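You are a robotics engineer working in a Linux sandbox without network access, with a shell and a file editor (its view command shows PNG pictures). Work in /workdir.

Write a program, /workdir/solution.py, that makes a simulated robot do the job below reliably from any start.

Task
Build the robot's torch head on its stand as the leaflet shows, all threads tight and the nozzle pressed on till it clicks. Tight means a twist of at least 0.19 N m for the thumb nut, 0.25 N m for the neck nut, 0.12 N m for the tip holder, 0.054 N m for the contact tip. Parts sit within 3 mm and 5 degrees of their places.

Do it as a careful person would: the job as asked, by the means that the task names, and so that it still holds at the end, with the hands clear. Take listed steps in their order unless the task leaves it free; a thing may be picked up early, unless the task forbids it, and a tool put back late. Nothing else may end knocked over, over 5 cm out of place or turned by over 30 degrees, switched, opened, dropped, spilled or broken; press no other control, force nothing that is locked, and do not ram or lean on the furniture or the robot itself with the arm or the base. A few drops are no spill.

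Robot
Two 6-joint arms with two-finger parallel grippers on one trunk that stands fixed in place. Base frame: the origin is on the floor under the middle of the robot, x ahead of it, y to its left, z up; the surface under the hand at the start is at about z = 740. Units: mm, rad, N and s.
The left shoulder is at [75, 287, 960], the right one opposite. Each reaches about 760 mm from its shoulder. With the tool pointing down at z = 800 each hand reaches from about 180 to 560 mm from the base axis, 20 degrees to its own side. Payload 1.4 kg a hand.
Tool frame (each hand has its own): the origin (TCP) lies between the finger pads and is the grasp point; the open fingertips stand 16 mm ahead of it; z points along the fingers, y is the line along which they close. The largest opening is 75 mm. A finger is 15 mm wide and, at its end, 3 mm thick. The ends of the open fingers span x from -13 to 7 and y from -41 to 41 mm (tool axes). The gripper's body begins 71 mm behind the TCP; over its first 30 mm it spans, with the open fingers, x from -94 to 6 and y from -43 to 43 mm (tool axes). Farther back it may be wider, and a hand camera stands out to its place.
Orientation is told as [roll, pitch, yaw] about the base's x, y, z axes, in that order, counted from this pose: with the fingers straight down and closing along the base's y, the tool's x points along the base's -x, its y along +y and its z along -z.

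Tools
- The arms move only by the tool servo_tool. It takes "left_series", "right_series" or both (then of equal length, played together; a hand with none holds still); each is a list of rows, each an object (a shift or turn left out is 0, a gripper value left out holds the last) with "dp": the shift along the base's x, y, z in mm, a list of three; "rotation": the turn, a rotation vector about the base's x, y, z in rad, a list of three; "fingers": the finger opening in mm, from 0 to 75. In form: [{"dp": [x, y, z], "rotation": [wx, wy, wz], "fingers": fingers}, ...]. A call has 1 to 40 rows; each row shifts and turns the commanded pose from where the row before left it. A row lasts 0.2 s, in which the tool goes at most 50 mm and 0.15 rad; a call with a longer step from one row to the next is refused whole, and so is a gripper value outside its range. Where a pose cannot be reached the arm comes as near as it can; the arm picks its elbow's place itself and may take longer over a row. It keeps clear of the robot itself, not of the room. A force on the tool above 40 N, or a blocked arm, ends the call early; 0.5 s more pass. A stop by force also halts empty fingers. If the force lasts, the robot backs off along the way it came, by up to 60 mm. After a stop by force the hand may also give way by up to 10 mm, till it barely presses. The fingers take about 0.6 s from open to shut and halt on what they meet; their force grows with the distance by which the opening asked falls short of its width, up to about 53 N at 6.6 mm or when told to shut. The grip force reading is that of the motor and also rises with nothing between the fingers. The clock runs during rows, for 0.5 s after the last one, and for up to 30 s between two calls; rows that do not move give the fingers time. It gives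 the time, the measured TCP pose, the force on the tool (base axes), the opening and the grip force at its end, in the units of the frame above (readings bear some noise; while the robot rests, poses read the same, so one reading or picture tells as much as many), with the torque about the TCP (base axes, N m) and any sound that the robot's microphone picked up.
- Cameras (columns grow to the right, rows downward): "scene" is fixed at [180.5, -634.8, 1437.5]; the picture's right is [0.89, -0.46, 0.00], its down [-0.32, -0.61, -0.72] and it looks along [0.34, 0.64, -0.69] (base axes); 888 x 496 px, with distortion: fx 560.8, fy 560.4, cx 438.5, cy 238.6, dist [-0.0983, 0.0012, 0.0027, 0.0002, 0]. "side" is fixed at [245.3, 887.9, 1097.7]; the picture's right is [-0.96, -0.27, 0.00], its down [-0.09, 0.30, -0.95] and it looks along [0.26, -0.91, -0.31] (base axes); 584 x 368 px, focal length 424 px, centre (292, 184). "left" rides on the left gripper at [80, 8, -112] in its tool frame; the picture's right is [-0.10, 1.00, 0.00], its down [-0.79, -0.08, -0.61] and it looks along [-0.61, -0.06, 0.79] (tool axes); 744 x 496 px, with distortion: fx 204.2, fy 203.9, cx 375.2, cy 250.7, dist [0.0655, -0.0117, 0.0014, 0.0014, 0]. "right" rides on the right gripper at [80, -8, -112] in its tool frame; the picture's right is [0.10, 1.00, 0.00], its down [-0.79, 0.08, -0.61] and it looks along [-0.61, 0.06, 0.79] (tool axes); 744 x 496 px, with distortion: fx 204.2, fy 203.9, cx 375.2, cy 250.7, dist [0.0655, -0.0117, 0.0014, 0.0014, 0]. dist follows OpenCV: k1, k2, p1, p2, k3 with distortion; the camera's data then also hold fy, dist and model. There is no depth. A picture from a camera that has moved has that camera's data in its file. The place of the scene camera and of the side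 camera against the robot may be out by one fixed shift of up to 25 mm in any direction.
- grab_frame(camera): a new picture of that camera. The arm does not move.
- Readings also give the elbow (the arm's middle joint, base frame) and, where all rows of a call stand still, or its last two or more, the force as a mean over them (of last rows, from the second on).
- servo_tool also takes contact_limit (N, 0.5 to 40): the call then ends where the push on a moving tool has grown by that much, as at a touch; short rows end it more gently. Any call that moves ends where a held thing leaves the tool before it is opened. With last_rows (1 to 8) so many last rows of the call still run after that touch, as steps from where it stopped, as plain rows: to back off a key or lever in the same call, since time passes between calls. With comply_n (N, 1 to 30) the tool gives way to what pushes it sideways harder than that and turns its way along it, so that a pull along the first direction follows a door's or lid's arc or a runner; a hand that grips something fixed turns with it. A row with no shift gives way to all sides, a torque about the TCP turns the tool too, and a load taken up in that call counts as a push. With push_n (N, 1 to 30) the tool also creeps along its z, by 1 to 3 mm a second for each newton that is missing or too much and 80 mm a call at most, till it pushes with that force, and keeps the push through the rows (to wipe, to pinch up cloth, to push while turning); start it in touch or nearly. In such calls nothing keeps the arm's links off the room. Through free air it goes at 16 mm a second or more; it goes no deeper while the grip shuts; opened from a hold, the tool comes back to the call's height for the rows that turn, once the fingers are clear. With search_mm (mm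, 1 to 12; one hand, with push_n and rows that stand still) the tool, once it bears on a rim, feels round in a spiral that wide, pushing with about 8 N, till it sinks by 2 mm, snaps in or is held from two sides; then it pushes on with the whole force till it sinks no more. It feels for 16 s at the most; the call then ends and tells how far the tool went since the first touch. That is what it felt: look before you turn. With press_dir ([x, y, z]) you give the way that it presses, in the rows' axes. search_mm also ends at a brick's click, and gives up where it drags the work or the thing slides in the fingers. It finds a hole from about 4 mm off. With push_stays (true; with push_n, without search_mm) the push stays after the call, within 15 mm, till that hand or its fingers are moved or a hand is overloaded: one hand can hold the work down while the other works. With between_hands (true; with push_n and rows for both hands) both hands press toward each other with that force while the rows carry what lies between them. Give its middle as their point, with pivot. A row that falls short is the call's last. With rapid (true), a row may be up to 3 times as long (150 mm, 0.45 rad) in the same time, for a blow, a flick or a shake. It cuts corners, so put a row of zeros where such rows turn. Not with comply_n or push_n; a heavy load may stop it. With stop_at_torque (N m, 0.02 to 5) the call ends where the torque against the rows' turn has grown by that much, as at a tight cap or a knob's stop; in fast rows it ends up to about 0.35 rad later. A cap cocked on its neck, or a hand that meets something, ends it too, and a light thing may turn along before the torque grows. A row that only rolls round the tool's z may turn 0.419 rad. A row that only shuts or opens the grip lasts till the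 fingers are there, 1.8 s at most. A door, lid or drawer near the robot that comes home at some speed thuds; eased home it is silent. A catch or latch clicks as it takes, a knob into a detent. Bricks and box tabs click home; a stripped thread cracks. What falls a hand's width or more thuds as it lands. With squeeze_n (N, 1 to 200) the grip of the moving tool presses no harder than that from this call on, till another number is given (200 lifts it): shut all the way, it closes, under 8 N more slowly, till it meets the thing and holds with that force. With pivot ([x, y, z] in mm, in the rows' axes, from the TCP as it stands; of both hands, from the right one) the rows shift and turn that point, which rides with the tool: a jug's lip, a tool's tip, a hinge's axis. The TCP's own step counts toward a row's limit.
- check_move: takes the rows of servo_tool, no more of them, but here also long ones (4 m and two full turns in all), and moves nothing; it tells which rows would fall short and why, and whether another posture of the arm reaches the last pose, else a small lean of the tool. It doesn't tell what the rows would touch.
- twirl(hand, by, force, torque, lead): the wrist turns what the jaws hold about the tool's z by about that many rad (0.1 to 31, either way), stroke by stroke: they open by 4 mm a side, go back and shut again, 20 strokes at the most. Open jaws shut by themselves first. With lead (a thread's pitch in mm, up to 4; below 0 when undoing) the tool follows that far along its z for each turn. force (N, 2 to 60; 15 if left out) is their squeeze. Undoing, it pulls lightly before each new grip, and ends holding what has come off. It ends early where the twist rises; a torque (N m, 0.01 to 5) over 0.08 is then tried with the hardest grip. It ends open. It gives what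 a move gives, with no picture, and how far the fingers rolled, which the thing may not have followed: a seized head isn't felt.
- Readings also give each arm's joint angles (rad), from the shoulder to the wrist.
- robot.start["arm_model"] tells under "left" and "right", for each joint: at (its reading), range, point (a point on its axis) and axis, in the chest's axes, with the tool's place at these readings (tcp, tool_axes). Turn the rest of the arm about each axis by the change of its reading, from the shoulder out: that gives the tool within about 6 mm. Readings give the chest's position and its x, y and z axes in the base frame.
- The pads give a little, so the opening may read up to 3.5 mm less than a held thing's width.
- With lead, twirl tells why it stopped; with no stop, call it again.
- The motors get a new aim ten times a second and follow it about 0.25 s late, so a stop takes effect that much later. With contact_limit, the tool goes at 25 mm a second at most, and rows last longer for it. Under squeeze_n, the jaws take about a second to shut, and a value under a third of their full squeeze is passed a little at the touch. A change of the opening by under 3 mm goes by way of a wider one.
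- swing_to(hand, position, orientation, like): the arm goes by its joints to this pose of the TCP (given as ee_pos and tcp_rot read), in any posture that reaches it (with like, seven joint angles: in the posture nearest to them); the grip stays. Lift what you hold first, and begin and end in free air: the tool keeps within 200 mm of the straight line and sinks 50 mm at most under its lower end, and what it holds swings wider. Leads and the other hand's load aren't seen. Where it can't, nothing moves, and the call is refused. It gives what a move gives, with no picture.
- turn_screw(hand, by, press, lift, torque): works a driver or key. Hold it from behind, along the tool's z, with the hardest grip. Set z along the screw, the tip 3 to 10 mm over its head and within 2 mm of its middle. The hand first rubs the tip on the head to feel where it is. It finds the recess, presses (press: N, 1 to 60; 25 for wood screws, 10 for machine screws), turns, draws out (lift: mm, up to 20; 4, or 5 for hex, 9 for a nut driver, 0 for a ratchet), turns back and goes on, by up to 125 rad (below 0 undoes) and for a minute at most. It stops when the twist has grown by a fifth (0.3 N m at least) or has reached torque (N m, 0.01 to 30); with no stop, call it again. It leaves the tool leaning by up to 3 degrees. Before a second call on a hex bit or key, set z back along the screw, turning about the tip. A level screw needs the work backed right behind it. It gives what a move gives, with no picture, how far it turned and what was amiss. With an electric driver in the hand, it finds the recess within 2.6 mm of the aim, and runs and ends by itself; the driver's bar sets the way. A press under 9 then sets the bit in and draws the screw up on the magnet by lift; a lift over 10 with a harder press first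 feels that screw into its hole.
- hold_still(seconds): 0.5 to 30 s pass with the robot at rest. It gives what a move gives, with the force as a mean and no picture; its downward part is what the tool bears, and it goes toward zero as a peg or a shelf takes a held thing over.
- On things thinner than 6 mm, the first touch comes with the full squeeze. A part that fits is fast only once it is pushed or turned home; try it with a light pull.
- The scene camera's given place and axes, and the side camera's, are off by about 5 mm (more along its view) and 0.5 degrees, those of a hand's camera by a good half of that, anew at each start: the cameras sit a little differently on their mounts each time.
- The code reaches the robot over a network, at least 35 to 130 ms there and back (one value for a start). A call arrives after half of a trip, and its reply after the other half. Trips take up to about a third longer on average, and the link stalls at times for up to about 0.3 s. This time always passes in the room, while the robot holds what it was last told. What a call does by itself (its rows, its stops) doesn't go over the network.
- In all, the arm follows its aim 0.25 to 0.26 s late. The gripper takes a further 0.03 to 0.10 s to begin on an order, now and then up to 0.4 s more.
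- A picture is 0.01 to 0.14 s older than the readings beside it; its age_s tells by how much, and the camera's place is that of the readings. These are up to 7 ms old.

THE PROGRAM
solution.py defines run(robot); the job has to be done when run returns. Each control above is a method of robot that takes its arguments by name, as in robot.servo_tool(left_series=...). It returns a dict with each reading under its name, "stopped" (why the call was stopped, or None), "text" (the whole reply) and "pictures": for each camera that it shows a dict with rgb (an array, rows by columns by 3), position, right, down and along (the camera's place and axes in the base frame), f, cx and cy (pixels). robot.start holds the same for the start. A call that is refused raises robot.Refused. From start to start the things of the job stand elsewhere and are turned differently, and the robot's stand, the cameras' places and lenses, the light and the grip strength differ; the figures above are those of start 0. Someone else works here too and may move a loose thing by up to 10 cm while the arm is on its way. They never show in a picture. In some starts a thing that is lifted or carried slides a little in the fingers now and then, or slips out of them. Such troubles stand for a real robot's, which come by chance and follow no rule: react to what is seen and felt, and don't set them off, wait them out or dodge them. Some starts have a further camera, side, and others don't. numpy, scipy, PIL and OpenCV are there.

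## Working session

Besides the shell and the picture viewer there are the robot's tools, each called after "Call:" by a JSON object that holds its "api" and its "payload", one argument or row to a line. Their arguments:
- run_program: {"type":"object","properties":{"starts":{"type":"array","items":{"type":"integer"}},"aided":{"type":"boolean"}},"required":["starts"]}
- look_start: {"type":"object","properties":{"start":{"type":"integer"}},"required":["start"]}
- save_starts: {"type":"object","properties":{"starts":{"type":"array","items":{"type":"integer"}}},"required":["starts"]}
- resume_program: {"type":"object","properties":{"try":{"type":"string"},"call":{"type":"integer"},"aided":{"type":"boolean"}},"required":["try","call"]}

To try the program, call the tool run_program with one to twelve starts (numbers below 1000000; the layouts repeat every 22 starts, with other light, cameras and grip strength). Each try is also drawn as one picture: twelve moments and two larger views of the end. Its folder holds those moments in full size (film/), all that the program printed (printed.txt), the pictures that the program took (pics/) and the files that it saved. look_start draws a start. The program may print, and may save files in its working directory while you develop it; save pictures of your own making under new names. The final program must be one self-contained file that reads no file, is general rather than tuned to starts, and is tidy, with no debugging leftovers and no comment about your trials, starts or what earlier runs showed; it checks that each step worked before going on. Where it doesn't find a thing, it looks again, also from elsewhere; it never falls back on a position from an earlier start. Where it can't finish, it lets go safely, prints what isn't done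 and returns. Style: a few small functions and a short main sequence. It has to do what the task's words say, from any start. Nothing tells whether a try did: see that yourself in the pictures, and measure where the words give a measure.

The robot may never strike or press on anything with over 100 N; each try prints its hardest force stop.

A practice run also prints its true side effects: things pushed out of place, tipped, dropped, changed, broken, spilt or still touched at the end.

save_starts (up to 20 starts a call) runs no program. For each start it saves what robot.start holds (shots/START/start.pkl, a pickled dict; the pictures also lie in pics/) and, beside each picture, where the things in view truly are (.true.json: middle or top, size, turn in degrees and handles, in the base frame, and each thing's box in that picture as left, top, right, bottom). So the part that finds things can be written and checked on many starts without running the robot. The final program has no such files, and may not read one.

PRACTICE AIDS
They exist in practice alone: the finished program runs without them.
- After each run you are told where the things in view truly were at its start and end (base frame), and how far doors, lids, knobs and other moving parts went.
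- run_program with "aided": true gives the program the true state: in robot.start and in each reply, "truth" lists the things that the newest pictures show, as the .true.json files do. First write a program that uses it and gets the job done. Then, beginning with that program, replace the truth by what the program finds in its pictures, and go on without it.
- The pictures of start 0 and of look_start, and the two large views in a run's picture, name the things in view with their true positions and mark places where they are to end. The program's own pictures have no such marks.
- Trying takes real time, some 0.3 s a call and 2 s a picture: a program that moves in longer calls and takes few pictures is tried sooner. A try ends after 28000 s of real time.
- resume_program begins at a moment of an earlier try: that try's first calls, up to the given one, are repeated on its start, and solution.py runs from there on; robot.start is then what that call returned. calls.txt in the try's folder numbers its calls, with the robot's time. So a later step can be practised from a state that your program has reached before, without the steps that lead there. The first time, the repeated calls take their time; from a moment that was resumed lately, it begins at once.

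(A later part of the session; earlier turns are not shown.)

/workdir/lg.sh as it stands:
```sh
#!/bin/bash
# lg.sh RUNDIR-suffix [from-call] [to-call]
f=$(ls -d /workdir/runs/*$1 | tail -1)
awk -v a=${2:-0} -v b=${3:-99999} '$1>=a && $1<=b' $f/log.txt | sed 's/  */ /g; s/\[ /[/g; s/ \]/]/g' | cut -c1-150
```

```bash
cd /workdir; ./lg.sh start75 | tail -60
```

```text
 42 138 plan thumb nut None inf None None
 42 138 plan thumb nut None inf None None
 42 138 plan thumb nut None inf None None
 42 138 plan thumb nut None inf None None
 42 138 plan thumb nut None inf None None
 42 138 plan thumb nut None inf None None
 42 138 plan thumb nut None inf None None
 42 138 plan thumb nut None inf None None
 42 138 plan thumb nut None inf None None
 42 138 drag left [np.float64(63.3), np.float64(63.5)]
 47 166 #20 spot 0.39 [2.68 7.07 0.] [0. 0. 0.] [(0.71,)]
 47 166 TROUBLE the thumb nut is not where it was
 93 262 confirm rack [557.81 -69.58 740.] 1.56 0.68
 93 264 confirm torch body [420.23 549.96 740.] 1.06 0.7
 93 266 confirm insulating plate [387.66 325.75 740.] 1.77 0.77
 93 267 confirm rubber boot [608.59 131.14 740.] 0.0 0.73
 93 268 confirm neck nut [475.13 291.63 740.] 0.0 0.79
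 93 268 confirm insulator sleeve [391.9 -1.05 740.] 0.0 0.69
 93 269 confirm gas nozzle [363.14 -185.1 740.] 0.0 0.67
 93 269 confirm torch neck [558.57 -9.58 764.] 1.56 0.62
 93 270 confirm thumb nut [760.16 575.69 740.] 0.0 0.6
 93 270 confirm thumb nut [543.12 327.52 740.] 0.0 0.66
 93 271 confirm gas diffuser [473.42 -265.36 740.] 0.0 0.75
 93 272 confirm tip holder [508.82 -15.98 740.] 0.0 0.72
 93 272 confirm contact tip [556.98 -124.98 775.] 1.56 0.66
 93 272 confirm wire liner [557.76 -69.91 744.] 1.56 0.65
 93 272 #21 survey 0 [0. 0. 0.] [0. 0. 0.] [(0.9,), (0.93,)]
 93 272 plan thumb nut None inf None None
 93 272 plan thumb nut None inf None None
 93 273 plan thumb nut None inf None None
 93 273 plan thumb nut None inf None None
 93 273 plan thumb nut None inf None None
 93 273 plan thumb nut None inf None None
 93 273 plan thumb nut None inf None None
 93 273 plan thumb nut None inf None None
 93 273 plan thumb nut None inf None None
 93 273 plan thumb nut None inf None None
 93 273 plan thumb nut None inf None None
 93 273 plan thumb nut None inf None None
 93 273 plan thumb nut None inf None None
 93 274 plan thumb nut None inf None None
 93 274 plan thumb nut None inf None None
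 93 274 drag left []
 93 274 TROUBLE the thumb nut is out of reach
 98 283 !! stopped in row 9 (right hand): the force on the tool passed its limit at 40 N (the reading 
 140 364 confirm rack [557.84 -69.61 740.] 1.56 0.68
 140 366 confirm torch body [420.24 549.96 740.] 1.06 0.7
 140 367 confirm insulating plate [387.65 325.79 740.] 1.77 0.77
 140 368 confirm rubber boot [608.58 131.08 740.] 0.0 0.73
 140 368 confirm neck nut [475.12 291.68 740.] 0.0 0.79
 140 368 confirm insulator sleeve [391.91 -1.01 740.] 0.0 0.68
 140 369 confirm gas nozzle [363.13 -185.06 740.] 0.0 0.67
 140 369 confirm torch neck [558.63 -9.61 764.] 1.56 0.62
 140 370 confirm thumb nut [759.97 575.48 740.] 0.0 0.61
 140 370 confirm thumb nut [543.17 327.43 740.] 0.0 0.66
 140 370 confirm gas diffuser [473.44 -265.37 740.] 0.0 0.75
 140 371 confirm tip holder [508.86 -16.01 740.] 0.0 0.72
 140 371 confirm contact tip [557.05 -124.97 775.] 1.56 0.66
 140 371 confirm wire liner [557.83 -69.95 744.] 1.56 0.65
 140 371 #41 survey 0 [0. 0. 0.] [0. 0. 0.] [(0.91,), (0.94,)]
```

```bash
cd /workdir; cat src/a_geom.py src/b_arm.py src/c_bench.py
```

```text
"""Builds the robot torch head on its stand, in the order of the leaflet.

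Lengths are mm and angles rad. A pose is a pair (position, rotation matrix) in the bench's frame.
"""
import functools
import itertools
from dataclasses import dataclass

import cv2
import numpy as np
from scipy import ndimage
from scipy.spatial import ConvexHull
from scipy.spatial.distance import cdist
from scipy.spatial.transform import Rotation

TABLE = 740.0
UP = np.array([0.0, 0.0, 1.0])
DOWN = np.diag([-1.0, 1.0, -1.0])
norm = np.linalg.norm


class Trouble(Exception):
    """A step that did not work out."""


# ---------------------------------------------------------------- geometry

def turn(vector):
    return cv2.Rodrigues(np.asarray(vector, float))[0]


def turn_between(a, b):
    """The rotation vector that takes the axes a to the axes b."""
    m = b @ a.T
    sine = np.array([m[2, 1] - m[1, 2], m[0, 2] - m[2, 0], m[1, 0] - m[0, 1]]) / 2
    size = np.sqrt(sine @ sine) + 1e-12
    return sine * (np.arctan2(size, (m.trace() - 1) / 2) / size)


def tool_axes(yaw, pitch):
    """Fingers that close along a level line and lean from straight down toward the heading yaw."""
    return turn([0, 0, yaw]) @ turn([0, -pitch, 0]) @ DOWN


def gap(a, b):
    """The shift and the turn from pose a to pose b, as six numbers."""
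    return np.r_[b[0] - a[0], turn_between(a[1], b[1])]


def moved(pose, step):
    return pose[0] + step[:3], turn(step[3:]) @ pose[1]


def shifted(pose, shift):
    return pose[0] + shift, pose[1]


def lifted(pose, by):
    return shifted(pose, UP * by)


def attach(pose, inner):
    return pose[0] + pose[1] @ inner[0], pose[1] @ inner[1]


def local(pose, points):
    """The x, the y and the z of points in the pose's own axes."""
    at, axes = (part.astype(points.dtype) for part in pose)
    return (axes.T @ points.reshape(-1, 3).T - (at @ axes)[:, None]).reshape(3, *points.shape[:-1])


def inverse(pose):
    return -pose[1].T @ pose[0], pose[1].T


def line(a, b, mm, rad):
    """Poses from a (left out) to b, at most so far apart."""
    step = gap(a, b)
    n = int(max(norm(step[:3]) / mm, norm(step[3:]) / rad)) + 1
    return [moved(a, step * (i + 1) / n) for i in range(n)]


def wrapped(angle, period=2 * np.pi):
    return (angle + period / 2) % period - period / 2


def derivative(function, x, step=1e-4):
    """The value of a function of a vector, and its Jacobian."""
    value = function(x)
    return value, np.stack([(function(x + step * e) - value) / step for e in np.eye(len(x))], -1)


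# ---------------------------------------------------------------- pictures

class View:
    """A picture with the pose of its camera."""

    def __init__(self, picture):
        self.raw, self.gain = np.asarray(picture["rgb"], np.uint8), np.ones(3, np.float32)
        axes = np.array([picture["right"], picture["down"], picture["along"]], float).T
        self.pose = np.array(picture["position"], float), Rotation.from_matrix(axes).as_matrix()
        self.focal = float(picture["f"]), float(picture.get("fy", picture["f"]))
        self.centre = float(picture["cx"]), float(picture["cy"])
        self.dist = [float(term) for term in picture.get("dist", [0] * 5)]
        self.hands = []

    @property
    def rgb(self):
        return self.raw * self.gain

    def project(self, points):
        x, y, depth = local(self.pose, points)
        x, y = (side / np.maximum(depth, 1) for side in (x, y))
        r2 = x * x + y * y
        k1, k2, p1, p2, _ = self.dist
        gain = 1 + r2 * (k1 + r2 * k2) + 2 * (p1 * y + p2 * x)
        column = np.where((r2 < 4.2) & (depth > 1), (x * gain + p2 * r2) * self.focal[0] + self.centre[0], -1e4)
        return np.stack([column, (y * gain + p1 * r2) * self.focal[1] + self.centre[1]], -1)

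    def sight(self, points):
        """Directions to points in the camera's axes, at unit depth."""
        q = (points - self.pose[0]) @ self.pose[1]
        return q / q[..., 2:]


def sample(image, pixels, outside=0):
    """The image's values at pixels of any shape."""
    flat = pixels.reshape(-1, 2).astype(np.float32)
    padded = np.vstack([flat, np.zeros((1024 - len(flat) % 1024, 2), np.float32)]).reshape(-1, 1024, 2)
    values = cv2.remap(image, padded, None, cv2.INTER_LINEAR, borderValue=(outside,) * 4)
    return values.reshape(-1, *image.shape[2:])[:len(flat)].reshape(pixels.shape[:-1] + image.shape[2:])


def blur(image, sigma):
    return cv2.GaussianBlur(image, (0, 0), sigma)


def disc(radius):
    return cv2.getStructuringElement(cv2.MORPH_ELLIPSE, (2 * radius + 1,) * 2)


# ---------------------------------------------------------------- the arms

# An arm's errors: joint zeros, camera shift and turn, base shift and tilt, sag of joints 2 to 5 per N m.
USUAL_ERRORS = np.radians(np.r_[0, 0.7, [0] * 14, -0.9, 0.015, 0.01, 0.56, 0.76])
ERROR_SPREAD = np.r_[0.03, 0.012, 0.015, 0.05, 0.025, 0.04, [2.8] * 3, [0.004] * 3, [2.5] * 3, 0.004, 0.008,
                     0.0003, 0.0007, 0.002, 0.003]
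SHOULDER, WRIST = np.array([20, 0, 40.9]), np.array([-44, 0, -166.3])
LINKS = np.array([264.0, 252.24, 74.0])
LINK_WEIGHTS = np.array([14.4, 9.6, 4.6, 3.9, 6.9])
STICKING = np.radians([0.03, 0.15, 0.03, 0.42, 0.35, 0.5])
FULL_OPEN = 75.0


class Chain:
    """An arm's kinematics, as its motors read them and as they truly are.

    Its angles are the bearing, the three bends in the arm's plane, the wrist's swing out of it, and the roll.
    """

    def __init__(self, model, chest):
        joints = [0, 1, 3, 4, 5, 6]
        self.base = np.array(model["point"][0]) + chest
        q = self.solve((np.array(model["tcp"]) + chest, np.transpose(model["tool_axes"])))
        signs = np.sign(np.sum(np.array(model["axis"])[joints] * self.forward(q)[2], axis=1))
        self.range = np.sort((np.array(model["range"]).T - model["at"])[:, joints] * signs + q, axis=0)

    def forward(self, q):
        """The tool's pose; the places of shoulder, elbow, forearm's end and wrist; the joints' axes."""
        slopes, swung = np.cumsum(q[1:4]), turn(UP * q[0])
        places = self.base + np.cumsum([SHOULDER, *(LINKS * [np.sin(slopes), 0 * slopes, np.cos(slopes)]).T], 0) @ swung.T
        bent = swung @ turn([0, slopes[2] - np.pi, 0])
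        axes = bent @ turn([q[4], 0, 0]) @ turn(UP * q[5]) @ DOWN
        return (places[3] - axes @ WRIST, axes), places, np.array([UP, *[swung[:, 1]] * 3, bent[:, 0], -axes[:, 2]])

    def solve(self, pose):
        """The angles that reach the pose, or None."""
        wrist = pose[0] + pose[1] @ WRIST - self.base
        bearing = np.arctan2(wrist[1], wrist[0])
        m = turn(-UP * bearing) @ pose[1] @ DOWN
        slope = np.arctan2(m[0, 2], m[2, 2]) + np.pi
        out = np.hypot(*wrist[:2]) - SHOULDER[0] - LINKS[2] * np.sin(slope)
        up = wrist[2] - SHOULDER[2] - LINKS[2] * np.cos(slope)
        cosine = (out ** 2 + up ** 2 - LINKS[:2] @ LINKS[:2]) / (2 * LINKS[0] * LINKS[1])
        if abs(cosine) > 1.0005:
            return None
        elbow = np.arccos(np.clip(cosine, -1, 1))
        lean = np.arctan2(out, up) - np.arctan2(LINKS[1] * np.sin(elbow), LINKS[0] + LINKS[1] * np.cos(elbow))
        return np.array([bearing, lean, elbow, slope - lean - elbow, -np.arcsin(m[1, 2]), np.arctan2(m[1, 0], m[1, 1])])

    def bending(self, q, errors):
        """By how much the joints truly stand off their readings."""
        tool, places, axes = self.forward(q)
        masses = np.vstack([(places[:3] + places[1:]) / 2, tool[0] + [[-44, 0, -130], [-40, 0, -90]] @ tool[1].T])
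        levers = np.array([LINK_WEIGHTS[i:] @ (masses[i:] - places[i]) for i in range(4)]) / 1000
        return errors[:6] + np.r_[0, errors[17:] * (levers[:, 0] * axes[1:5, 1] - levers[:, 1] * axes[1:5, 0]), 0]

    def true_pose(self, q, errors):
        return displaced(self.forward(q + self.bending(q, errors))[0], np.r_[errors[12:17], 0], self.base)

    def true_solve(self, pose, errors):
        q = self.solve(displaced(shifted(pose, -errors[12:15]), np.r_[0, 0, 0, -errors[15:17], 0], self.base))
        return None if q is None else q - self.bending(q - errors[:6], errors)


class Arm:
    """One arm, told and asked in true poses."""

    def __init__(self, robot, side):
        self.robot, self.side, self.sign = robot, side, 1 if side == "left" else -1
        self.chain = Chain(robot.start["arm_model"][side], np.array(robot.start["chest position"]))
        self.errors, self.offset, self.clicks = USUAL_ERRORS, np.zeros(6), 0
        self.mount = self.holds = self.held = None
        self.note(robot.start)
        self.command = self.read_pose

    def note(self, reply):
        self.reply = reply
        self.read_pose = self.read("ee_pos"), Rotation.from_euler("xyz", self.read("tcp_rot")).as_matrix() @ DOWN
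        self.q = self.chain.solve(self.read_pose)

    def read(self, name):
        return np.array(self.reply[f"{self.side}_{name}"], float)

    @property
    def pose(self):
        return self.pose_at(self.q)

    @property
    def opening(self):
        return float(self.read("opening"))

    def pose_at(self, q):
        return moved(self.chain.true_pose(q, self.errors), self.offset)

    @property
    def foot(self):
        """Where the foot of the held part is."""
        return attach(self.pose, self.held)[0]

    def bearing(self, point):
        return np.arctan2(point[1] - self.chain.base[1], point[0] - self.chain.base[0])

    def outward(self, point):
        return turn(UP * self.bearing(point))[:, 0]

    def load(self, pose):
        """What the hand holds, as a list of things, with the tool at this pose."""
        return [] if self.holds is None else [(self.holds.shape, attach(pose, self.held))]

    def reach(self, pose, margin=1.0):
        """The angles that reach the pose at ease, or None."""
        q = self.chain.true_solve(moved(pose, -self.offset), self.errors)
        spare = margin * np.array([0.1, 0.1, 0.2, 0.07, 0.1, 0.08])
        if q is not None and q[2] > 0.25 * margin and np.all((self.chain.range[0] + spare < q) & (q < self.chain.range[1] - spare)):
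            return q

    def camera_pose(self, tool, errors):
        return attach(tool, (self.mount[0] + errors[6:9], turn(errors[9:12]) @ self.mount[1]))

    def trust(self, view):
        """Takes the view's pose as the truth about the hand."""
        tool = attach(view.pose, inverse(self.camera_pose(standing(0, 0, 0), self.errors)))
        self.offset = gap(self.chain.true_pose(self.q, self.errors), tool)

    def send(self, aims, wait=0, fingers=None, **options):
        """Leads the command through these joint angles, then rests for some rows; tells why it stopped, if it did."""
        rows = []
        for q in aims:
            for pose in line(self.command, self.chain.forward(q)[0], 45, 0.14):
                step = gap(self.command, pose)
                rows.append({"dp": step[:3].round(1).tolist(), "rotation": step[3:].round(3).tolist()})
                self.command = moved(self.command, np.r_[rows[-1]["dp"], rows[-1]["rotation"]])
        rows += [{"dp": [0, 0, 0]} for _ in range(wait)]
        if fingers is not None:
            rows[0]["fingers"] = float(fingers)
        for first in range(0, len(rows), 40):
            self.note(self.robot.servo_tool(**{f"{self.side}_series": rows[first:first + 40]}, **options))
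            text = self.reply["text"]
            stopped = self.reply["stopped"] or "out of reach" in text and "out of reach"
            self.clicks += any(row.startswith("heard") and ("snap" in row or "click" in row) for row in text.split("\n"))
            if stopped:
                self.command = self.read_pose
            if self.holds and (self.opening < self.holds.width - 4 or "left the tool" in text):
                lost, self.holds = self.holds, None
                raise Trouble(f"the {lost.name} has left the fingers")
            if stopped:
                return stopped

    def grip(self, opening, squeeze=200):
        self.send([], 1, fingers=min(opening, FULL_OPEN), squeeze_n=squeeze)

    def follow(self, poses, wait=3, **options):
        """Goes through true poses, a row for each, ahead of each joint by what its friction holds back."""
        aims, q = [], self.q
        for pose in poses:
            last, q = q, self.reach(pose, 0)
            if q is None:
                raise Trouble(f"the {self.side} arm does not reach {pose[0].round()}")
            aims.append(q + STICKING * np.clip((q - last) / 0.002, -1, 1))
        return self.send(aims, wait, **options)

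    def go(self, pose, mm=12, rad=0.1, **options):
        return self.follow(line(self.pose, pose, mm, rad), **options)

    def nudge(self, shift, drop):
        """Goes on downward, and shifts the tool a little by the two joints that stick least."""
        slope = derivative(lambda q: self.chain.forward(q)[0][0], self.q)[1]
        bend = np.linalg.solve(slope[:2, [0, 2]], shift)
        q = self.chain.solve(lifted(self.command, -drop - slope[2, 2] * bend[1]))
        if q is None:
            raise Trouble(f"the {self.side} arm is at the end of its reach")
        q[[0, 2]] += bend
        return self.send([q], 1)

    def relax(self):
        """Stops pressing on what the hand has met."""
        self.send([self.q], 2)

    def settle(self, goal, within=1.0, tries=3):
        """Brings the free hand to the pose, and learns from each miss where its command stands."""
        for attempt in range(tries):
            miss = gap(self.pose, goal)
            if norm(miss[:3]) < within and norm(miss[3:]) < 0.025:
                return
            if attempt and norm(miss[:3]) < 25:
                self.command = moved(self.command, -0.4 * miss)
            self.go(goal)

    def look(self):
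        """A picture from the hand, placed by the kinematics."""
        view = View(self.robot.grab_frame(camera=self.side)["pictures"][self.side])
        if self.mount is None:
            self.mount = attach(inverse(self.read_pose), view.pose)
        view.arm, view.q = self, self.chain.solve(attach(view.pose, inverse(self.mount)))
        view.pose = self.camera_pose(self.pose_at(view.q), self.errors)
        balance(view)
        return view


# ---------------------------------------------------------------- the bench as a measuring surface

BENCH_COLOUR = np.array([80.0, 96.0, 72.0])
CELL = 1.25
GRID = np.stack([*np.meshgrid(np.arange(170, 900, CELL), np.arange(-720, 820, CELL), indexing="ij")], -1)
GRID = np.concatenate([GRID, np.full_like(GRID[..., :1], TABLE)], -1).astype(np.float32)


def greenness(rgb):
    logs = np.log(rgb + 4)
    return logs[..., 1] - (logs[..., 0] + logs[..., 2]) / 2


def balance(view):
    """Scales the picture's colours so that the bench has its usual one, and marks the bench's pixels."""
    soft = blur(view.rgb, 1.0)
    green = (greenness(soft) > 0.12) & (soft[..., 1] > 25) & (soft[..., 1] > soft[..., 0])
    if green.sum() > 2000:
        view.gain = (BENCH_COLOUR / np.median(soft[green][::7], axis=0)).astype(np.float32)
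    soft = blur(view.rgb, 0.6)
    view.bench = np.uint8((greenness(soft) > 0.115) & (soft[..., 1] > 1.07 * soft[..., 0]) & (soft[..., 1] > 14))


def texture(view):
    """The bench's grain as seen from straight above: grid window, grain and its weight."""
    height = view.pose[0][2] - TABLE
    reach = min(2.8 * height + 30, 680)
    low = np.maximum((view.pose[0][:2] - reach - GRID[0, 0, :2]) / CELL, 0).astype(int)
    high = np.maximum((view.pose[0][:2] + reach - GRID[0, 0, :2]) / CELL, low + 16).astype(int)
    window = np.s_[low[0]:high[0], low[1]:high[1]]
    coarse = GRID[window][::8, ::8]
    shown = np.argwhere((sample(view.bench, view.project(coarse)) > 0) & (norm(coarse - view.pose[0], axis=-1) < reach))
    if len(shown):
        low, high = low + 8 * shown.min(0), low + 8 * shown.max(0) + 16
        window = np.s_[low[0]:high[0], low[1]:high[1]]
    pixels, distance = view.project(GRID[window]), np.sqrt((local(view.pose, GRID[window]) ** 2).sum(0))
    clear = cv2.erode(view.bench, disc(3)).astype(np.float32)
    seen = ((sample(clear, pixels) > 0.99) & (distance < reach)).astype(np.float32)
    light = sample(np.log(view.raw @ view.gain + 10), pixels) * seen
    fine, coarse = (blur(light, s) / (blur(seen, s) + 1e-4) for s in (0.8, 5))
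    weight = seen * blur(seen, 3) ** 2 * np.minimum(1, 5e4 * height / distance ** 3 * 1.5)
    return window, (fine - coarse) * seen, weight.astype(np.float32)


def specks(view):
    """Features of the grain: where they seem to lie, their lines of sight, and their descriptors."""
    window, grain, weight = texture(view)
    image = np.clip(128 + 1100 * grain, 0, 255).astype(np.uint8)
    keys, codes = cv2.SIFT_create(1200, contrastThreshold=0.02).detectAndCompute(
        image, cv2.erode((weight > 0).astype(np.uint8), disc(3)))
    points = np.tile(GRID[window][0, 0].astype(float), (len(keys), 1))
    points[:, :2] += CELL * (np.reshape([key.pt[::-1] for key in keys], (-1, 2)) - 0.25)
    return points, view.sight(points), codes


def common_specks(a, b):
    """The lines of sight, in each of two pictures, to the features that both show."""
    pairs = np.zeros((0, 2), int)
    if min(len(a[0]), len(b[0])) > 20:
        near = (cdist(a[0], b[0]) < 110).astype(np.uint8)
        best = [m[0] for m in cv2.BFMatcher().knnMatch(a[2], b[2], 2, mask=near)
                if len(m) == 2 and m[0].distance < 0.78 * m[1].distance]
        if len(best) >= 14:
            pairs = np.array([(m.queryIdx, m.trainIdx) for m in best])
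            good = cv2.findHomography(a[0][pairs[:, 0], :2], b[0][pairs[:, 1], :2], cv2.RANSAC, 1.5)[1].ravel() > 0
            pairs = pairs[good & (good.sum() >= 14)]
    pairs = pairs[::len(pairs) // 80 + 1]
    return a[1][pairs[:, 0]], b[1][pairs[:, 1]]


def disagreement(poses, sights):
    """How far, in pixels, two cameras disagree about points on the bench."""
    rays = [sight @ axes.T for (_, axes), sight in zip(poses, sights)]
    points = sum(at + ray * (TABLE - at[2]) / ray[:, 2:] for (at, _), ray in zip(poses, rays)) / 2
    seen = [(points - at) @ axes for at, axes in poses]
    return 204 * np.hstack([(q / q[:, 2:] - sight)[:, :2] for q, sight in zip(seen, sights)])


def calibrate(arms, views):
    """Finds the true pose of each view and the errors of each arm from the grain that the views share."""
    features = [specks(view) for view in views]
    ties = [(i, j, common_specks(features[i], features[j])) for i in range(len(views)) for j in range(i)]
    ties = [tie for tie in ties if len(tie[2][0])]
    count, size = 6 * len(views), len(ERROR_SPREAD)
    play = np.array([0.5, 0.5, 0.4, 0.0015, 0.0015, 0.002])
    for tolerance in (40, 20, 8, 3, 1.5, 0.8, 0.6, 0.6):
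        normal, pull = np.zeros((count + 2 * size,) * 2), np.zeros(count + 2 * size)

        def add(index, miss, slope):
            normal[np.ix_(index, index)] += slope.T @ slope
            pull[index] -= slope.T @ miss

        for i, j, sights in ties:
            miss, slope = derivative(lambda x: disagreement(
                [moved(views[i].pose, x[:6]), moved(views[j].pose, x[6:])], sights), np.zeros(12), 1e-6)
            weight = 2 / np.hypot(1, norm(miss, axis=1, keepdims=True) / tolerance)
            add(np.r_[6 * i:6 * i + 6, 6 * j:6 * j + 6], (miss * weight).ravel(),
                (slope * weight[..., None]).reshape(-1, 12))
        for k, arm in enumerate(arms):
            index = count + k * size + np.arange(size)
            add(index, (arm.errors - USUAL_ERRORS) / ERROR_SPREAD, np.diag(1 / ERROR_SPREAD))
            for i, view in enumerate(views):
                if view.arm is arm:
                    miss, slope = derivative(lambda e: gap(view.pose, arm.camera_pose(
                        arm.chain.true_pose(view.q, e), e)) / play, arm.errors, 1e-6)
                    add(np.r_[6 * i:6 * i + 6, index], miss, np.hstack([-np.diag(1 / play), slope]))
        step = np.linalg.solve(normal, pull)
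        for view, change in zip(views, step[:count].reshape(-1, 6)):
            view.pose = moved(view.pose, change)
        for arm, change in zip(arms, step[count:].reshape(2, -1)):
            arm.errors = arm.errors + change
    tied = {i for tie in ties for i in tie[:2]}
    return [view for i, view in enumerate(views) if i in tied]


class Bench:
    """A map of the bench's grain, by which a picture tells exactly where its camera was."""

    def __init__(self, views):
        self.total, self.weight = (np.zeros(GRID.shape[:2], np.float32) for _ in range(2))
        for view in views:
            self.add(view)

    def add(self, view):
        window, grain, weight = texture(view)
        self.total[window] += grain * weight
        self.weight[window] += weight

    def place(self, view):
        """Corrects the view's pose; tells how well the grain then agrees (0 to 1)."""
        window, grain, weight = texture(view)
        known = self.total[window] / (self.weight[window] + 0.02)
        weight = weight * self.weight[window] / (self.weight[window] + 0.1)
        cells = np.argwhere(weight > 0.03)
        if len(cells) < 1500:
            return 0.0
        cells = cells[::len(cells) // 40000 + 1]
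        guess, origin = view.pose, GRID[window][0, 0, :2]
        sights, weight = view.sight(GRID[window][tuple(cells.T)]), weight[tuple(cells.T)]
        stiffness = np.diag(1 / np.array([1.5, 1.5, 0.8, 0.004, 0.004, 0.004]) ** 2)
        for sigma in (2.5, 2.5, 1.2, 1.2, 0.5, 0.5, 0.5):
            seen, model = blur(grain, sigma)[tuple(cells.T)], blur(known, sigma)
            rays = sights @ view.pose[1].T
            rays *= (TABLE - view.pose[0][2]) / rays[:, 2:]
            value, gx, gy = sample(np.dstack([model, *np.gradient(model, CELL)]),
                                   ((view.pose[0][:2] + rays[:, :2] - origin) / CELL)[:, ::-1]).T
            along = np.c_[gx, gy, -(gx * rays[:, 0] + gy * rays[:, 1]) / rays[:, 2]]
            slope, miss = np.hstack([along, np.cross(rays, along)]), seen - value
            noise = 1.5 * np.median(np.abs(miss)) + 1e-6
            trust = weight / (1 + (miss / (3 * noise)) ** 2) / (12 * noise ** 2)
            view.pose = moved(view.pose, np.linalg.solve(
                (slope.T * trust) @ slope + stiffness, slope.T @ (trust * miss) - stiffness @ gap(guess, view.pose)))
        agreement = (trust * seen) @ value / np.sqrt((trust @ seen ** 2) * (trust @ value ** 2) + 1e-12)
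        if agreement < 0.3:
            view.pose = guess
        return agreement
```

```bash
cd /workdir; cat src/d_shape.py src/e_parts.py src/f_find.py src/g_plan.py
```

```text
# ---------------------------------------------------------------- shapes, and fitting them to pictures

class Solid:
    """An upright solid: a profile of (radius, height) swept round a rectangle of half sizes core."""

    def __init__(self, profile, core=(0, 0), at=(0, 0), bore=0.0):
        self.radii, self.heights = np.array(profile, float).T
        self.core, self.at, self.bore = np.array(core, float), np.array(at, float), bore
        self.extent = norm(self.core + np.abs(self.at)) + self.radii.max(), self.heights[-1]
        rims = [*profile, (bore, self.heights[-1])] if bore else profile
        self.rims = np.vstack([self.rim(*rim) for rim in rims])

    def rim(self, radius, height):
        """Points and tangents round the solid."""
        angles = (np.arange(80) + 0.5) * np.pi / 40
        ring = np.c_[np.cos(angles), np.sin(angles)]
        loop = radius * ring + self.core * np.sign(ring) + self.at
        loop = np.vstack([loop, loop[:1]])
        length = np.r_[0, np.cumsum(norm(np.diff(loop, axis=0), axis=1))]
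        along = np.arange(0.3, length[-1] - 0.3, max(1.2, length[-1] / 150))
        here, ahead = (np.c_[np.interp(s, length, loop[:, 0]), np.interp(s, length, loop[:, 1]), 0 * s + height]
                       for s in (along, along + 0.1))
        return np.hstack([here, (ahead - here) * 10])

    def edges(self, eye):
        """The rims and the sides' outlines from an eye."""
        z = np.arange(self.heights[0] + 0.9, self.heights[-1] - 0.5, 1.2)
        radius = np.interp(z, self.heights, self.radii)
        slope = np.clip((np.interp(z + 0.01, self.heights, self.radii) - radius) / 0.01, -1, 1)
        found = [self.rims]
        for corner in np.unique(self.core * [[1, 1], [1, -1], [-1, 1], [-1, -1]] + 0.0, axis=0) + self.at:
            away = eye[:2] - corner
            cosine = (radius + slope * (eye[2] - z)) / norm(away)
            for side in (1, -1):
                angle = np.arctan2(away[1], away[0]) + side * np.arccos(np.clip(cosine, -1, 1))
                ring = np.c_[np.cos(angle), np.sin(angle)]
                edge = np.c_[corner + radius[:, None] * ring, z, slope[:, None] * ring, 0 * z + 1]
                found.append(edge[np.abs(cosine) < 1])
        return np.vstack(found)

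    def distance(self, x, y, z):
        """Roughly how far points lie outside the solid (below zero within it)."""
        if self.at.any() or self.core.any():
            x, y = (np.maximum(np.abs(side - at) - core, 0) for side, at, core in zip((x, y), self.at, self.core))
        radius = self.radii[0] if self.radii[0] == self.radii[-1] else np.interp(z, self.heights, self.radii)
        side, end = np.sqrt(x * x + y * y) - radius, np.maximum(self.heights[0] - z, z - self.heights[-1])
        return np.where((side > 0) & (end > 0), np.sqrt(side * side + end * end), np.maximum(side, end))


class Wedge:
    """The convex solid round some upright rectangles, each given as (z, x from, x to, y from, y to)."""

    def __init__(self, *levels):
        corners = np.array([(x, y, z) for z, *sides in levels for x in sides[:2] for y in sides[2:]])
        self.planes = np.unique(ConvexHull(corners).equations.round(6), axis=0)
        self.extent = norm(corners[:, :2], axis=1).max(), corners[:, 2].max()

    def distance(self, x, y, z):
        return functools.reduce(np.maximum, (a * x + b * y + c * z + d for a, b, c, d in self.planes.tolist()))


@functools.lru_cache
def hand_shape(opening):
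    fingers = [Wedge((17, -6, 7, side * opening / 2, side * (opening / 2 + 4)),
                     (-72, -72, 7, side * opening / 2, side * (opening / 2 + 38))) for side in (1, -1)]
    return [*fingers, Wedge((-68, -95, 7, -46, 46), (-105, -95, 7, -46, 46)), tube(30, -260, -100, at=(-44, 0))]


def distance_to(shape, pose, points):
    own = local(pose, points)
    return functools.reduce(np.minimum, (solid.distance(*own) for solid in shape))


def standing(x, y, z, yaw=0.0):
    return np.array([x, y, z], float), turn([0, 0, yaw])


def heading(pose):
    return np.arctan2(pose[1][1, 0] - pose[1][0, 1], pose[1][0, 0] + pose[1][1, 1])


def visible_edges(things, view, others=(), within=None):
    """Points on the things' edges that the view shows, and the normals of these edges in the picture.

    A thing is a pair (shape, pose); others only hide, and within is a ball (middle, radius) to keep to.
    """
    edges = np.vstack([solid.edges((view.pose[0] - at) @ axes).reshape(-1, 2, 3) @ axes.T + [at, 0 * at]
                       for shape, (at, axes) in things for solid in shape])
    if within is not None:
        edges = edges[norm(edges[:, 0] - within[0], axis=1) < within[1]]
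    pixels = view.project(edges[:, 0])
    along = view.project(edges[:, 0] + 0.1 * edges[:, 1]) - pixels
    seen = np.all((pixels > 4) & (pixels < np.subtract(view.raw.shape[1::-1], 5)), axis=1) & (norm(along, axis=1) > 1e-3)
    points, along = edges[seen, 0], along[seen]
    rays = view.pose[0] - points
    steps = np.minimum(np.r_[0, np.geomspace(0.8, 200, 36)] / norm(rays, axis=1, keepdims=True), 0.8)
    rays = points[:, None] + steps[..., None] * rays[:, None]
    for thing in [*things, *others, *view.hands]:
        if distance_to(*thing, rays[::15, ::2]).min(initial=99) < 15:
            seen = distance_to(*thing, rays).min(1) > -0.3
            points, along, rays = points[seen], along[seen], rays[seen]
    return points, along[:, ::-1] * [1, -1] / norm(along, axis=1, keepdims=True)


@functools.lru_cache(maxsize=5)
def slopes(view):
    """The products of the picture's slopes along columns and rows, with hue counting more than brightness."""
    tone = cv2.transform(blur(np.sqrt(view.rgb + 2), 0.7), 2.5 * np.eye(3) - 0.5)
    gx, gy = (cv2.Sobel(tone, -1, *way, ksize=1, scale=0.5) for way in ((1, 0), (0, 1)))
    return cv2.merge([cv2.transform(product, np.ones((1, 3))) for product in (gx * gx, 2 * gx * gy, gy * gy)])


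def contrast(view, pixels, normals):
    """How sharply the colour changes at these pixels along these normals."""
    xx, xy, yy = np.moveaxis(sample(slopes(view), pixels), -1, 0)
    nx, ny = normals[..., 0], normals[..., 1]
    return np.sqrt(np.maximum(xx * nx * nx + xy * nx * ny + yy * ny * ny, 0))


def displaced(pose, step, about):
    """The pose after a step that turns about another point."""
    axes = turn(step[3:])
    return about + step[:3] + axes @ (pose[0] - about), axes @ pose[1]


def edge_scores(things, views, steps, **seeing):
    """For each small step of the things, the share of their edges that the views bear out."""
    total, count = np.zeros(len(steps)), 0
    for view in views:
        points, normals = visible_edges(things, view, **seeing)
        points, normals = points[::len(points) // 250 + 1], normals[::len(points) // 250 + 1]
        ways = np.r_[np.eye(3)[:, None] + 0 * points, np.cross(np.eye(3)[:, None], points - things[0][1][0])]
        tried = points + np.tensordot(steps, ways, 1)
        strength = contrast(view, view.project(tried.astype(np.float32)), normals.astype(np.float32))
        total, count = total + (strength / (strength + 0.8)).sum(1), count + len(points)
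    return total / max(count, 1)


def fit(things, views, spread, **seeing):
    """The step, about the first thing's origin, after which the things' edges match the views best, and its score.

    The columns of spread are the steps (shift and turn) by which the things are likely to be off.
    """
    ways, origin = spread.shape[1], things[0][1][0]
    tries = np.random.default_rng(0).normal(size=(min(5 ** (ways + 1), 1500), ways))
    scores = edge_scores(things, views, tries @ spread.T, **seeing)
    x = tries[np.argmax(scores - 0.004 * (tries ** 2).sum(1))]
    offsets = np.arange(-3.5, 3.6, 0.25)
    for width in (1.2, 0.8, 0.6):
        now = [(shape, displaced(pose, spread @ x, origin)) for shape, pose in things]
        rows, strengths = [], []
        for view in views:
            points, normals = visible_edges(now, view, **seeing)
            pixels, slope = derivative(lambda d: view.project(
                points + spread[:3] @ d + np.cross(spread[3:] @ d, points - now[0][1][0])), np.zeros(ways))
            rows.append(np.einsum("ni,nij->nj", normals, slope))
            strengths.append(contrast(view, pixels[:, None] + offsets[:, None] * normals[:, None], normals[:, None]))
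        rows, strengths, step = np.vstack(rows), np.vstack(strengths) ** 2, np.zeros(ways)
        for _ in range(12):
            weights = strengths * np.exp(-0.5 * ((offsets - (rows @ step)[:, None]) / width) ** 2)
            total = weights.sum(1) + 1e-9
            trust = total / (total + 2.5 * width) / 1.5
            pull = rows.T @ (trust * (weights @ offsets) / total) - x
            step = np.linalg.solve((rows.T * trust) @ rows + np.eye(ways), pull)
        x = x + step
    now = [(shape, displaced(pose, spread @ x, origin)) for shape, pose in things]
    return spread @ x, edge_scores(now, views, np.zeros((1, 6)), **seeing)[0]


def fitted(shape, pose, views, spread, **seeing):
    step, score = fit([(shape, pose)], views, spread, **seeing)
    return moved(pose, step), score


def leeway(*sizes):
    """A spread for fit: so far along x, y, z and about them."""
    return np.diag(np.r_[sizes, [0] * (6 - len(sizes))])[:, np.flatnonzero(sizes)]


# ---------------------------------------------------------------- the parts

def tube(radius, low, high, **more):
    return Solid([(radius, low), (radius, high)], **more)


def hole(radius, height, **more):
    return tube(radius, height - 0.01, height, **more)


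@dataclass(eq=False)
class Part:
    """A thing on the bench. Heights on the stand and in the rack are those of its foot over the bench."""
    name: str
    colours: str
    shape: list
    low: float = 0          # the fingertips' height over its foot
    width: float = 0        # between the fingers
    entry: float = 0        # where it first meets what is built
    seat: float = 0         # where it ends
    free: float = 0         # how far over the seat its thread or its catch takes
    lead: float = 0         # the thread's pitch
    tight: float = 0        # the twist that the thread needs, in N m
    stud: float = 0         # its place along the stand
    slot: tuple = ()        # its place along the rack and its height there
    period: float = 0       # the turn after which it looks the same; 0 if it is round
    pose: tuple = None
    done: bool = False

    @property
    def radius(self):
        return max(solid.extent[0] for solid in self.shape)

    @property
    def height(self):
        return max(solid.extent[1] for solid in self.shape)

    @property
    def squeeze(self):
        """The grip at which the fingers slip at about twice the twist that is needed."""
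        return 4200 * self.tight / self.width

    @property
    def thing(self):
        return self.shape, self.pose


def kit():
    """The leaflet, the stand, the rack, and the parts in the leaflet's order."""
    studs = [(50, 0), (-50, 0)]
    return [
        Part("leaflet", "white", [Wedge((0, -4, 200, -215, 215), (270, 130, 160, -215, 215))]),
        Part("stand", "brown black white red pink",
             [tube(3, 0, 9.7, core=(87, 42)), tube(23.8, 9.7, 27.7, core=(42, 0)),
              *(tube(3.6, 27.7, 61.5, at=stud) for stud in studs)], period=np.pi),
        Part("rack", "brown black brass", [tube(0.5, 0, 41.5, core=(83.7, 19.5))], period=np.pi),
        Part("insulating plate", "brown pink",
             [tube(24, 0, 10, core=(42, 0)), hole(7.7, 10), *(hole(4.2, 10, at=stud) for stud in studs)],
             low=2.5, width=48, entry=61.5, seat=27.7, period=np.pi),
        Part("torch body", "white brass black",
             [tube(24, 0, 7.7, core=(42, 0)), tube(20, 7.7, 39.7), tube(14, 39.7, 51.7),
              hole(0.4, 51.7, core=(6.7, 6.7)), *(hole(4.2, 7.7, at=stud) for stud in studs)],
             low=18, width=40, entry=61.5, seat=37.7, period=np.pi),
        *(Part("thumb nut", "black", [tube(7.5, 0, 8), tube(11.8, 8, 17.5, bore=4.25)],
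               low=6, width=23.6, entry=61.5, seat=45.2, free=7.6, lead=1.25, tight=0.19, stud=x) for x, _ in studs),
        Part("rubber boot", "black", [tube(25.3, 0, 29.7, bore=20.7)], low=12, width=50.6, entry=77.4, seat=45.7),
        Part("torch neck", "white brass",
             [tube(0.4, 0, 18, core=(6.3, 6.3)), tube(12, 18, 21.5), tube(8.75, 21.5, 63), tube(6.5, 63, 77),
              tube(4.75, 77, 88, bore=3)], low=36, width=17.5, entry=89.4, seat=72, slot=(60, 24), period=np.pi / 2),
        Part("neck nut", "red", [tube(18.7, 0, 18.4, bore=9.2)],
             low=4, width=37.4, entry=120, seat=79.6, free=5.7, lead=1.5, tight=0.25),
        Part("wire liner", "brass", [tube(2, 0, 38), tube(4.3, 38, 48)],
             low=40, width=8.3, entry=160, seat=122, slot=(0, 4)),
        Part("insulator sleeve", "white", [tube(14.4, 0, 2.7), tube(11.6, 2.7, 13.7, bore=7.2)],
             low=5.5, width=23.2, entry=149.5, seat=135.8),
        Part("tip holder", "brass", [tube(8.2, 0, 23.8), tube(5, 23.8, 35.6, bore=3)],
             low=8, width=16.4, entry=170, seat=149.7, free=4, lead=1.0, tight=0.12),
        Part("gas diffuser", "pink", [tube(9.9, 0, 11.3, bore=5.7)], low=3, width=19.8, entry=185.3, seat=173.3),
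        Part("contact tip", "brown", [tube(2.7, 0, 7), Solid([(4.75, 7), (4.75, 24), (2.5, 31)])],
             low=11, width=9.5, entry=185.3, seat=178.4, free=3.8, lead=1.0, tight=0.054, slot=(-55, 35)),
        Part("gas nozzle", "brown", [Solid([(14.2, 0), (14.2, 47), (9.6, 73.8)], bore=7.7)],
             low=28, width=28.4, entry=184.8, seat=140, free=7),
    ]


# ---------------------------------------------------------------- finding things

# Mean and spread of log(red/green), log(blue/green) and log(green), with the bench at its usual colour.
COLOURS = {"bench": [(-0.18, -0.28, 4.55), (0.05, 0.06, 0.3)], "black": [(-0.03, -0.12, 3.2), (0.1, 0.12, 0.7)],
           "white": [(0.0, -0.14, 4.9), (0.07, 0.12, 0.4)], "red": [(1.05, -0.27, 3.8), (0.3, 0.17, 0.7)],
           "pink": [(0.3, -0.17, 4.6), (0.14, 0.1, 0.4)], "brass": [(0.2, -1.1, 4.2), (0.12, 0.35, 0.6)],
           "brown": [(0.48, -0.65, 4.1), (0.15, 0.25, 0.7)]}
LEVELS = (4, 9, 16, 27, 42, 66)
SITES = GRID[16:-60:2, 100:-100:2]


def unobstructed(view, pixels):
    """Whether these pixels lie in the picture and beside the hand that carries the camera."""
    x, y = pixels[..., 0] - view.centre[0], pixels[..., 1] - view.centre[1]
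    return (np.abs(x) < 362) & (np.abs(y) < 240) & ((np.abs(x) > 185) | (y < -42))


def colour_shares(view):
    """How likely each pixel is to show each of the colours."""
    red, green, blue = cv2.split(np.log(blur(view.rgb, 0.6) + 4))
    hues = red - green, blue - green, green
    likely = [(1 + sum(((hue - m) / s) ** 2 for hue, m, s in zip(hues, means, spreads)) / 6) ** -4.5 / float(np.prod(spreads))
              for means, spreads in COLOURS.values()]
    return cv2.merge(likely) / sum(likely)[..., None]


def colour_volume(views):
    """For each level and site, the share of the views that show each colour there."""
    volume = np.zeros((len(LEVELS), *SITES.shape[:2], len(COLOURS)), np.float32)
    volume[..., 0] = 1e-3
    for view in views:
        shares = colour_shares(view)
        for layer, level in zip(volume, LEVELS):
            pixels = view.project(SITES + np.float32([0, 0, level]))
            seen = unobstructed(view, pixels)
            layer[seen] += sample(shares, pixels[seen]) * (200 / norm(SITES[seen] - view.pose[0], axis=1, keepdims=True)) ** 2
    volume /= volume.sum(-1, keepdims=True)
    return volume


def filtered(layer, kernel):
    return cv2.filter2D(layer, -1, kernel.astype(np.float32), borderType=cv2.BORDER_CONSTANT)


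def likely_poses(part, volume, free):
    """The poses, on free sites and best first, at which the part's colours fill its shape and the bench lies round it."""
    own = volume @ np.float32([name in part.colours for name in COLOURS])
    half = int(part.radius / (2 * CELL)) + 6
    offsets = np.moveaxis(np.mgrid[-half:half + 1, -half:half + 1, :1][..., 0], 0, -1) * 2 * CELL
    best, yaws = np.zeros((2, *free.shape), np.float32)
    for yaw in np.arange(0, part.period or 0.01, 0.1):
        away = np.array([distance_to(part.shape, standing(0, 0, -z, yaw), offsets) for z in LEVELS if z < part.height])
        inside, round_it = away < 0, (away.min(0) > 4) & (away.min(0) < 13)
        filled = sum(filtered(layer, kernel) for layer, kernel in zip(own, inside / inside.sum()))
        score = free * filled * np.abs(filtered(volume[0, ..., 0], round_it / round_it.sum())) ** 1.5
        yaws[score > best] = yaw
        best = np.maximum(best, score)
    peaks = np.argwhere((best == ndimage.maximum_filter(best, 13)) & (best > 0.12))
    return [standing(*SITES[i, j], float(yaws[i, j])) for i, j in sorted(peaks, key=lambda at: -best[tuple(at)])]


def nearest_views(views, point, count):
    return sorted((view for view in views if unobstructed(view, view.project(point[None] + 15 * UP))[0]),
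                  key=lambda view: norm(view.pose[0] - point))[:count]


def leaflet_pose(volume):
    """The middle of the front edge of the largest white sheet."""
    sheets = ndimage.label(volume[0, ..., list(COLOURS).index("white")] > 0.4)[0]
    sheet = sheets == np.bincount(sheets[(sheets > 0) & (np.abs(SITES[..., 1]) < 400)], minlength=1).argmax()
    columns = np.flatnonzero(sheet.any(0))
    front = SITES[sheet.argmax(0)[columns], columns, :2]
    dx, dy, x, y = cv2.fitLine(front, cv2.DIST_L1, 0, 0.01, 0.01).ravel()
    middle = front[np.abs((front - [x, y]) @ [dy, -dx]) < 6][[0, -1]].mean(0)
    return standing(*middle, TABLE, -np.arctan(dx / dy))


def confirm(part, guesses, views, others, lift=0.0):
    """The first of these poses, corrected, at which the part's edges show in the pictures; or None."""
    for guess in guesses:
        if near := nearest_views(views, guess[0], 5):
            spread = leeway(2.5, 2.5, lift, 0, 0, 0.045 * (part.period == np.pi))
            pose, score = fitted(part.shape, guess, near, spread, others=others)
            say("confirm", part.name, pose[0], heading(pose), score)
            if score > 0.48:
                return pose


# ---------------------------------------------------------------- room to move

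PLATFORM = [tube(1, 0, 115, core=(160, 460))], standing(0, 0, TABLE)


def finger_balls():
    """Points on a finger, from its pad outward: rows of x, y, z and radius."""
    balls = []
    for z in [16, 12, 8, 4, 0, -5, -10, -16, -22, -30, -38, -46, -54, -62, -70]:
        far = np.interp(z, [-56, -40, 16], [-94, -55, -5])
        balls += [(x, y, z, 0) for x in np.linspace(far, 6, int((6 - far) / (6 - z / 8)) + 2)
                  for y in (0, 3 + 0.35 * (16 - z))]
    return np.array(balls)


FINGER = finger_balls()
PALM = np.array([(x, y, -86, 17) for x in np.linspace(-80, -8, 4) for y in (-30, 0, 30)]
                + [(-44, 0, z, 33) for z in (-120, -150, -180)]
                + [(x, 0, -118, 9) for x in range(-10, 70, 12)] + [(84, y, -118, 20) for y in (-8, 8)])


def placed(balls, pose):
    return np.c_[balls[:, :3] @ pose[1].T + pose[0], balls[:, 3]]


def hand_balls(pose, opening):
    finger = FINGER + [0, opening / 2, 0, 0]
    return placed(np.vstack([finger, finger * [1, -1, 1, 1], PALM]), pose)


def coarse_balls(pose, opening):
    fingers = [(x, side * (opening / 2 + r / 3), z, r) for side in (1, -1)
               for x, z, r in ((0, 8, 11), (-6, -10, 17), (-14, -35, 25), (-45, -50, 27))]
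    return placed(np.vstack([fingers, PALM + [0, 0, 0, 5]]), pose)


def link_balls(arm, q):
    places = arm.chain.forward(q)[1]
    along = places[:3] + np.array([0.25, 0.5, 0.75, 1])[:, None, None] * np.diff(places, axis=0)
    return np.c_[along.reshape(-1, 3), np.full(12, 48)]


def shape_balls(shape, pose):
    points = np.vstack([solid.rims[::4, :3] for solid in shape])
    return placed(np.c_[points, 0 * points[:, 0]], pose)


def room(balls, things, least=25.0):
    """The least gap between these balls and the things, if it is under the one given."""
    lowest = headroom(balls) + TABLE
    for shape, pose in things:
        size, top = map(max, zip(*(solid.extent for solid in shape)))
        if lowest - pose[0][2] - top > least:
            continue
        away = balls[:, :3] - pose[0]
        near = balls[np.maximum(np.hypot(away[:, 0], away[:, 1]) - size, away[:, 2] - top) - balls[:, 3] < least]
        if len(near):
            least = min(least, (distance_to(shape, pose, near[:, :3]) - near[:, 3]).min())
    return least


def headroom(balls):
    return (balls[:, 2] - balls[:, 3]).min() - TABLE


def apart(a, b):
    """The least gap between two sets of balls."""
    return (cdist(a[:, :3], b[:, :3]) - a[:, None, 3] - b[None, :, 3]).min()


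def grip_pose(point, yaw, pitch):
    """The tool's pose with the fingertips on both sides of an upright line, and their lowest corner level with point."""
    axes = tool_axes(yaw, pitch)
    return point + UP * (5 * np.cos(pitch) + 8 * np.sin(pitch)) - axes @ [-1, 0, 11], axes


def fingertip(pose):
    """The lowest corner of the shut fingertips."""
    return min((pose[0] + pose[1] @ [x, y, 16] for x in (-5, 7) for y in (-3, 3)), key=lambda corner: corner[2])


def turned(pose, angle, about):
    return displaced(pose, np.r_[0, 0, 0, UP * angle], about)


def tool_yaw(pose):
    return np.arctan2(-pose[1][0, 1], pose[1][1, 1])


def arc(pose, about, angle, drop=0.0):
    """Poses along a turn about an upright line."""
    n = int(abs(angle) / 0.13) + 1
    return [lifted(turned(pose, angle * (i + 1) / n, about), -drop * (i + 1) / n) for i in range(n)]


def pace(a, b):
    """The number of rows in which an arm goes from these angles to those."""
    return int(np.abs((b - a) * [30, 25, 20, 11, 10, 9]).max()) + 1


def pose_between(arm, a, b, dice):
    """A random pose that may serve on the way from a to b."""
    share = dice.uniform(-0.2, 1.2)
    bearing = arm.bearing(a[0]) + share * (arm.bearing(b[0]) - arm.bearing(a[0])) + dice.normal(0, 0.15)
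    xy = arm.chain.base[:2] + dice.uniform(300, 600) * np.array([np.cos(bearing), np.sin(bearing)])
    z = max(a[0][2], b[0][2]) + dice.uniform(-20, 130)
    return np.r_[xy, z], tool_axes(bearing + dice.normal(0, 0.4), dice.uniform(0.1, 0.95))
```

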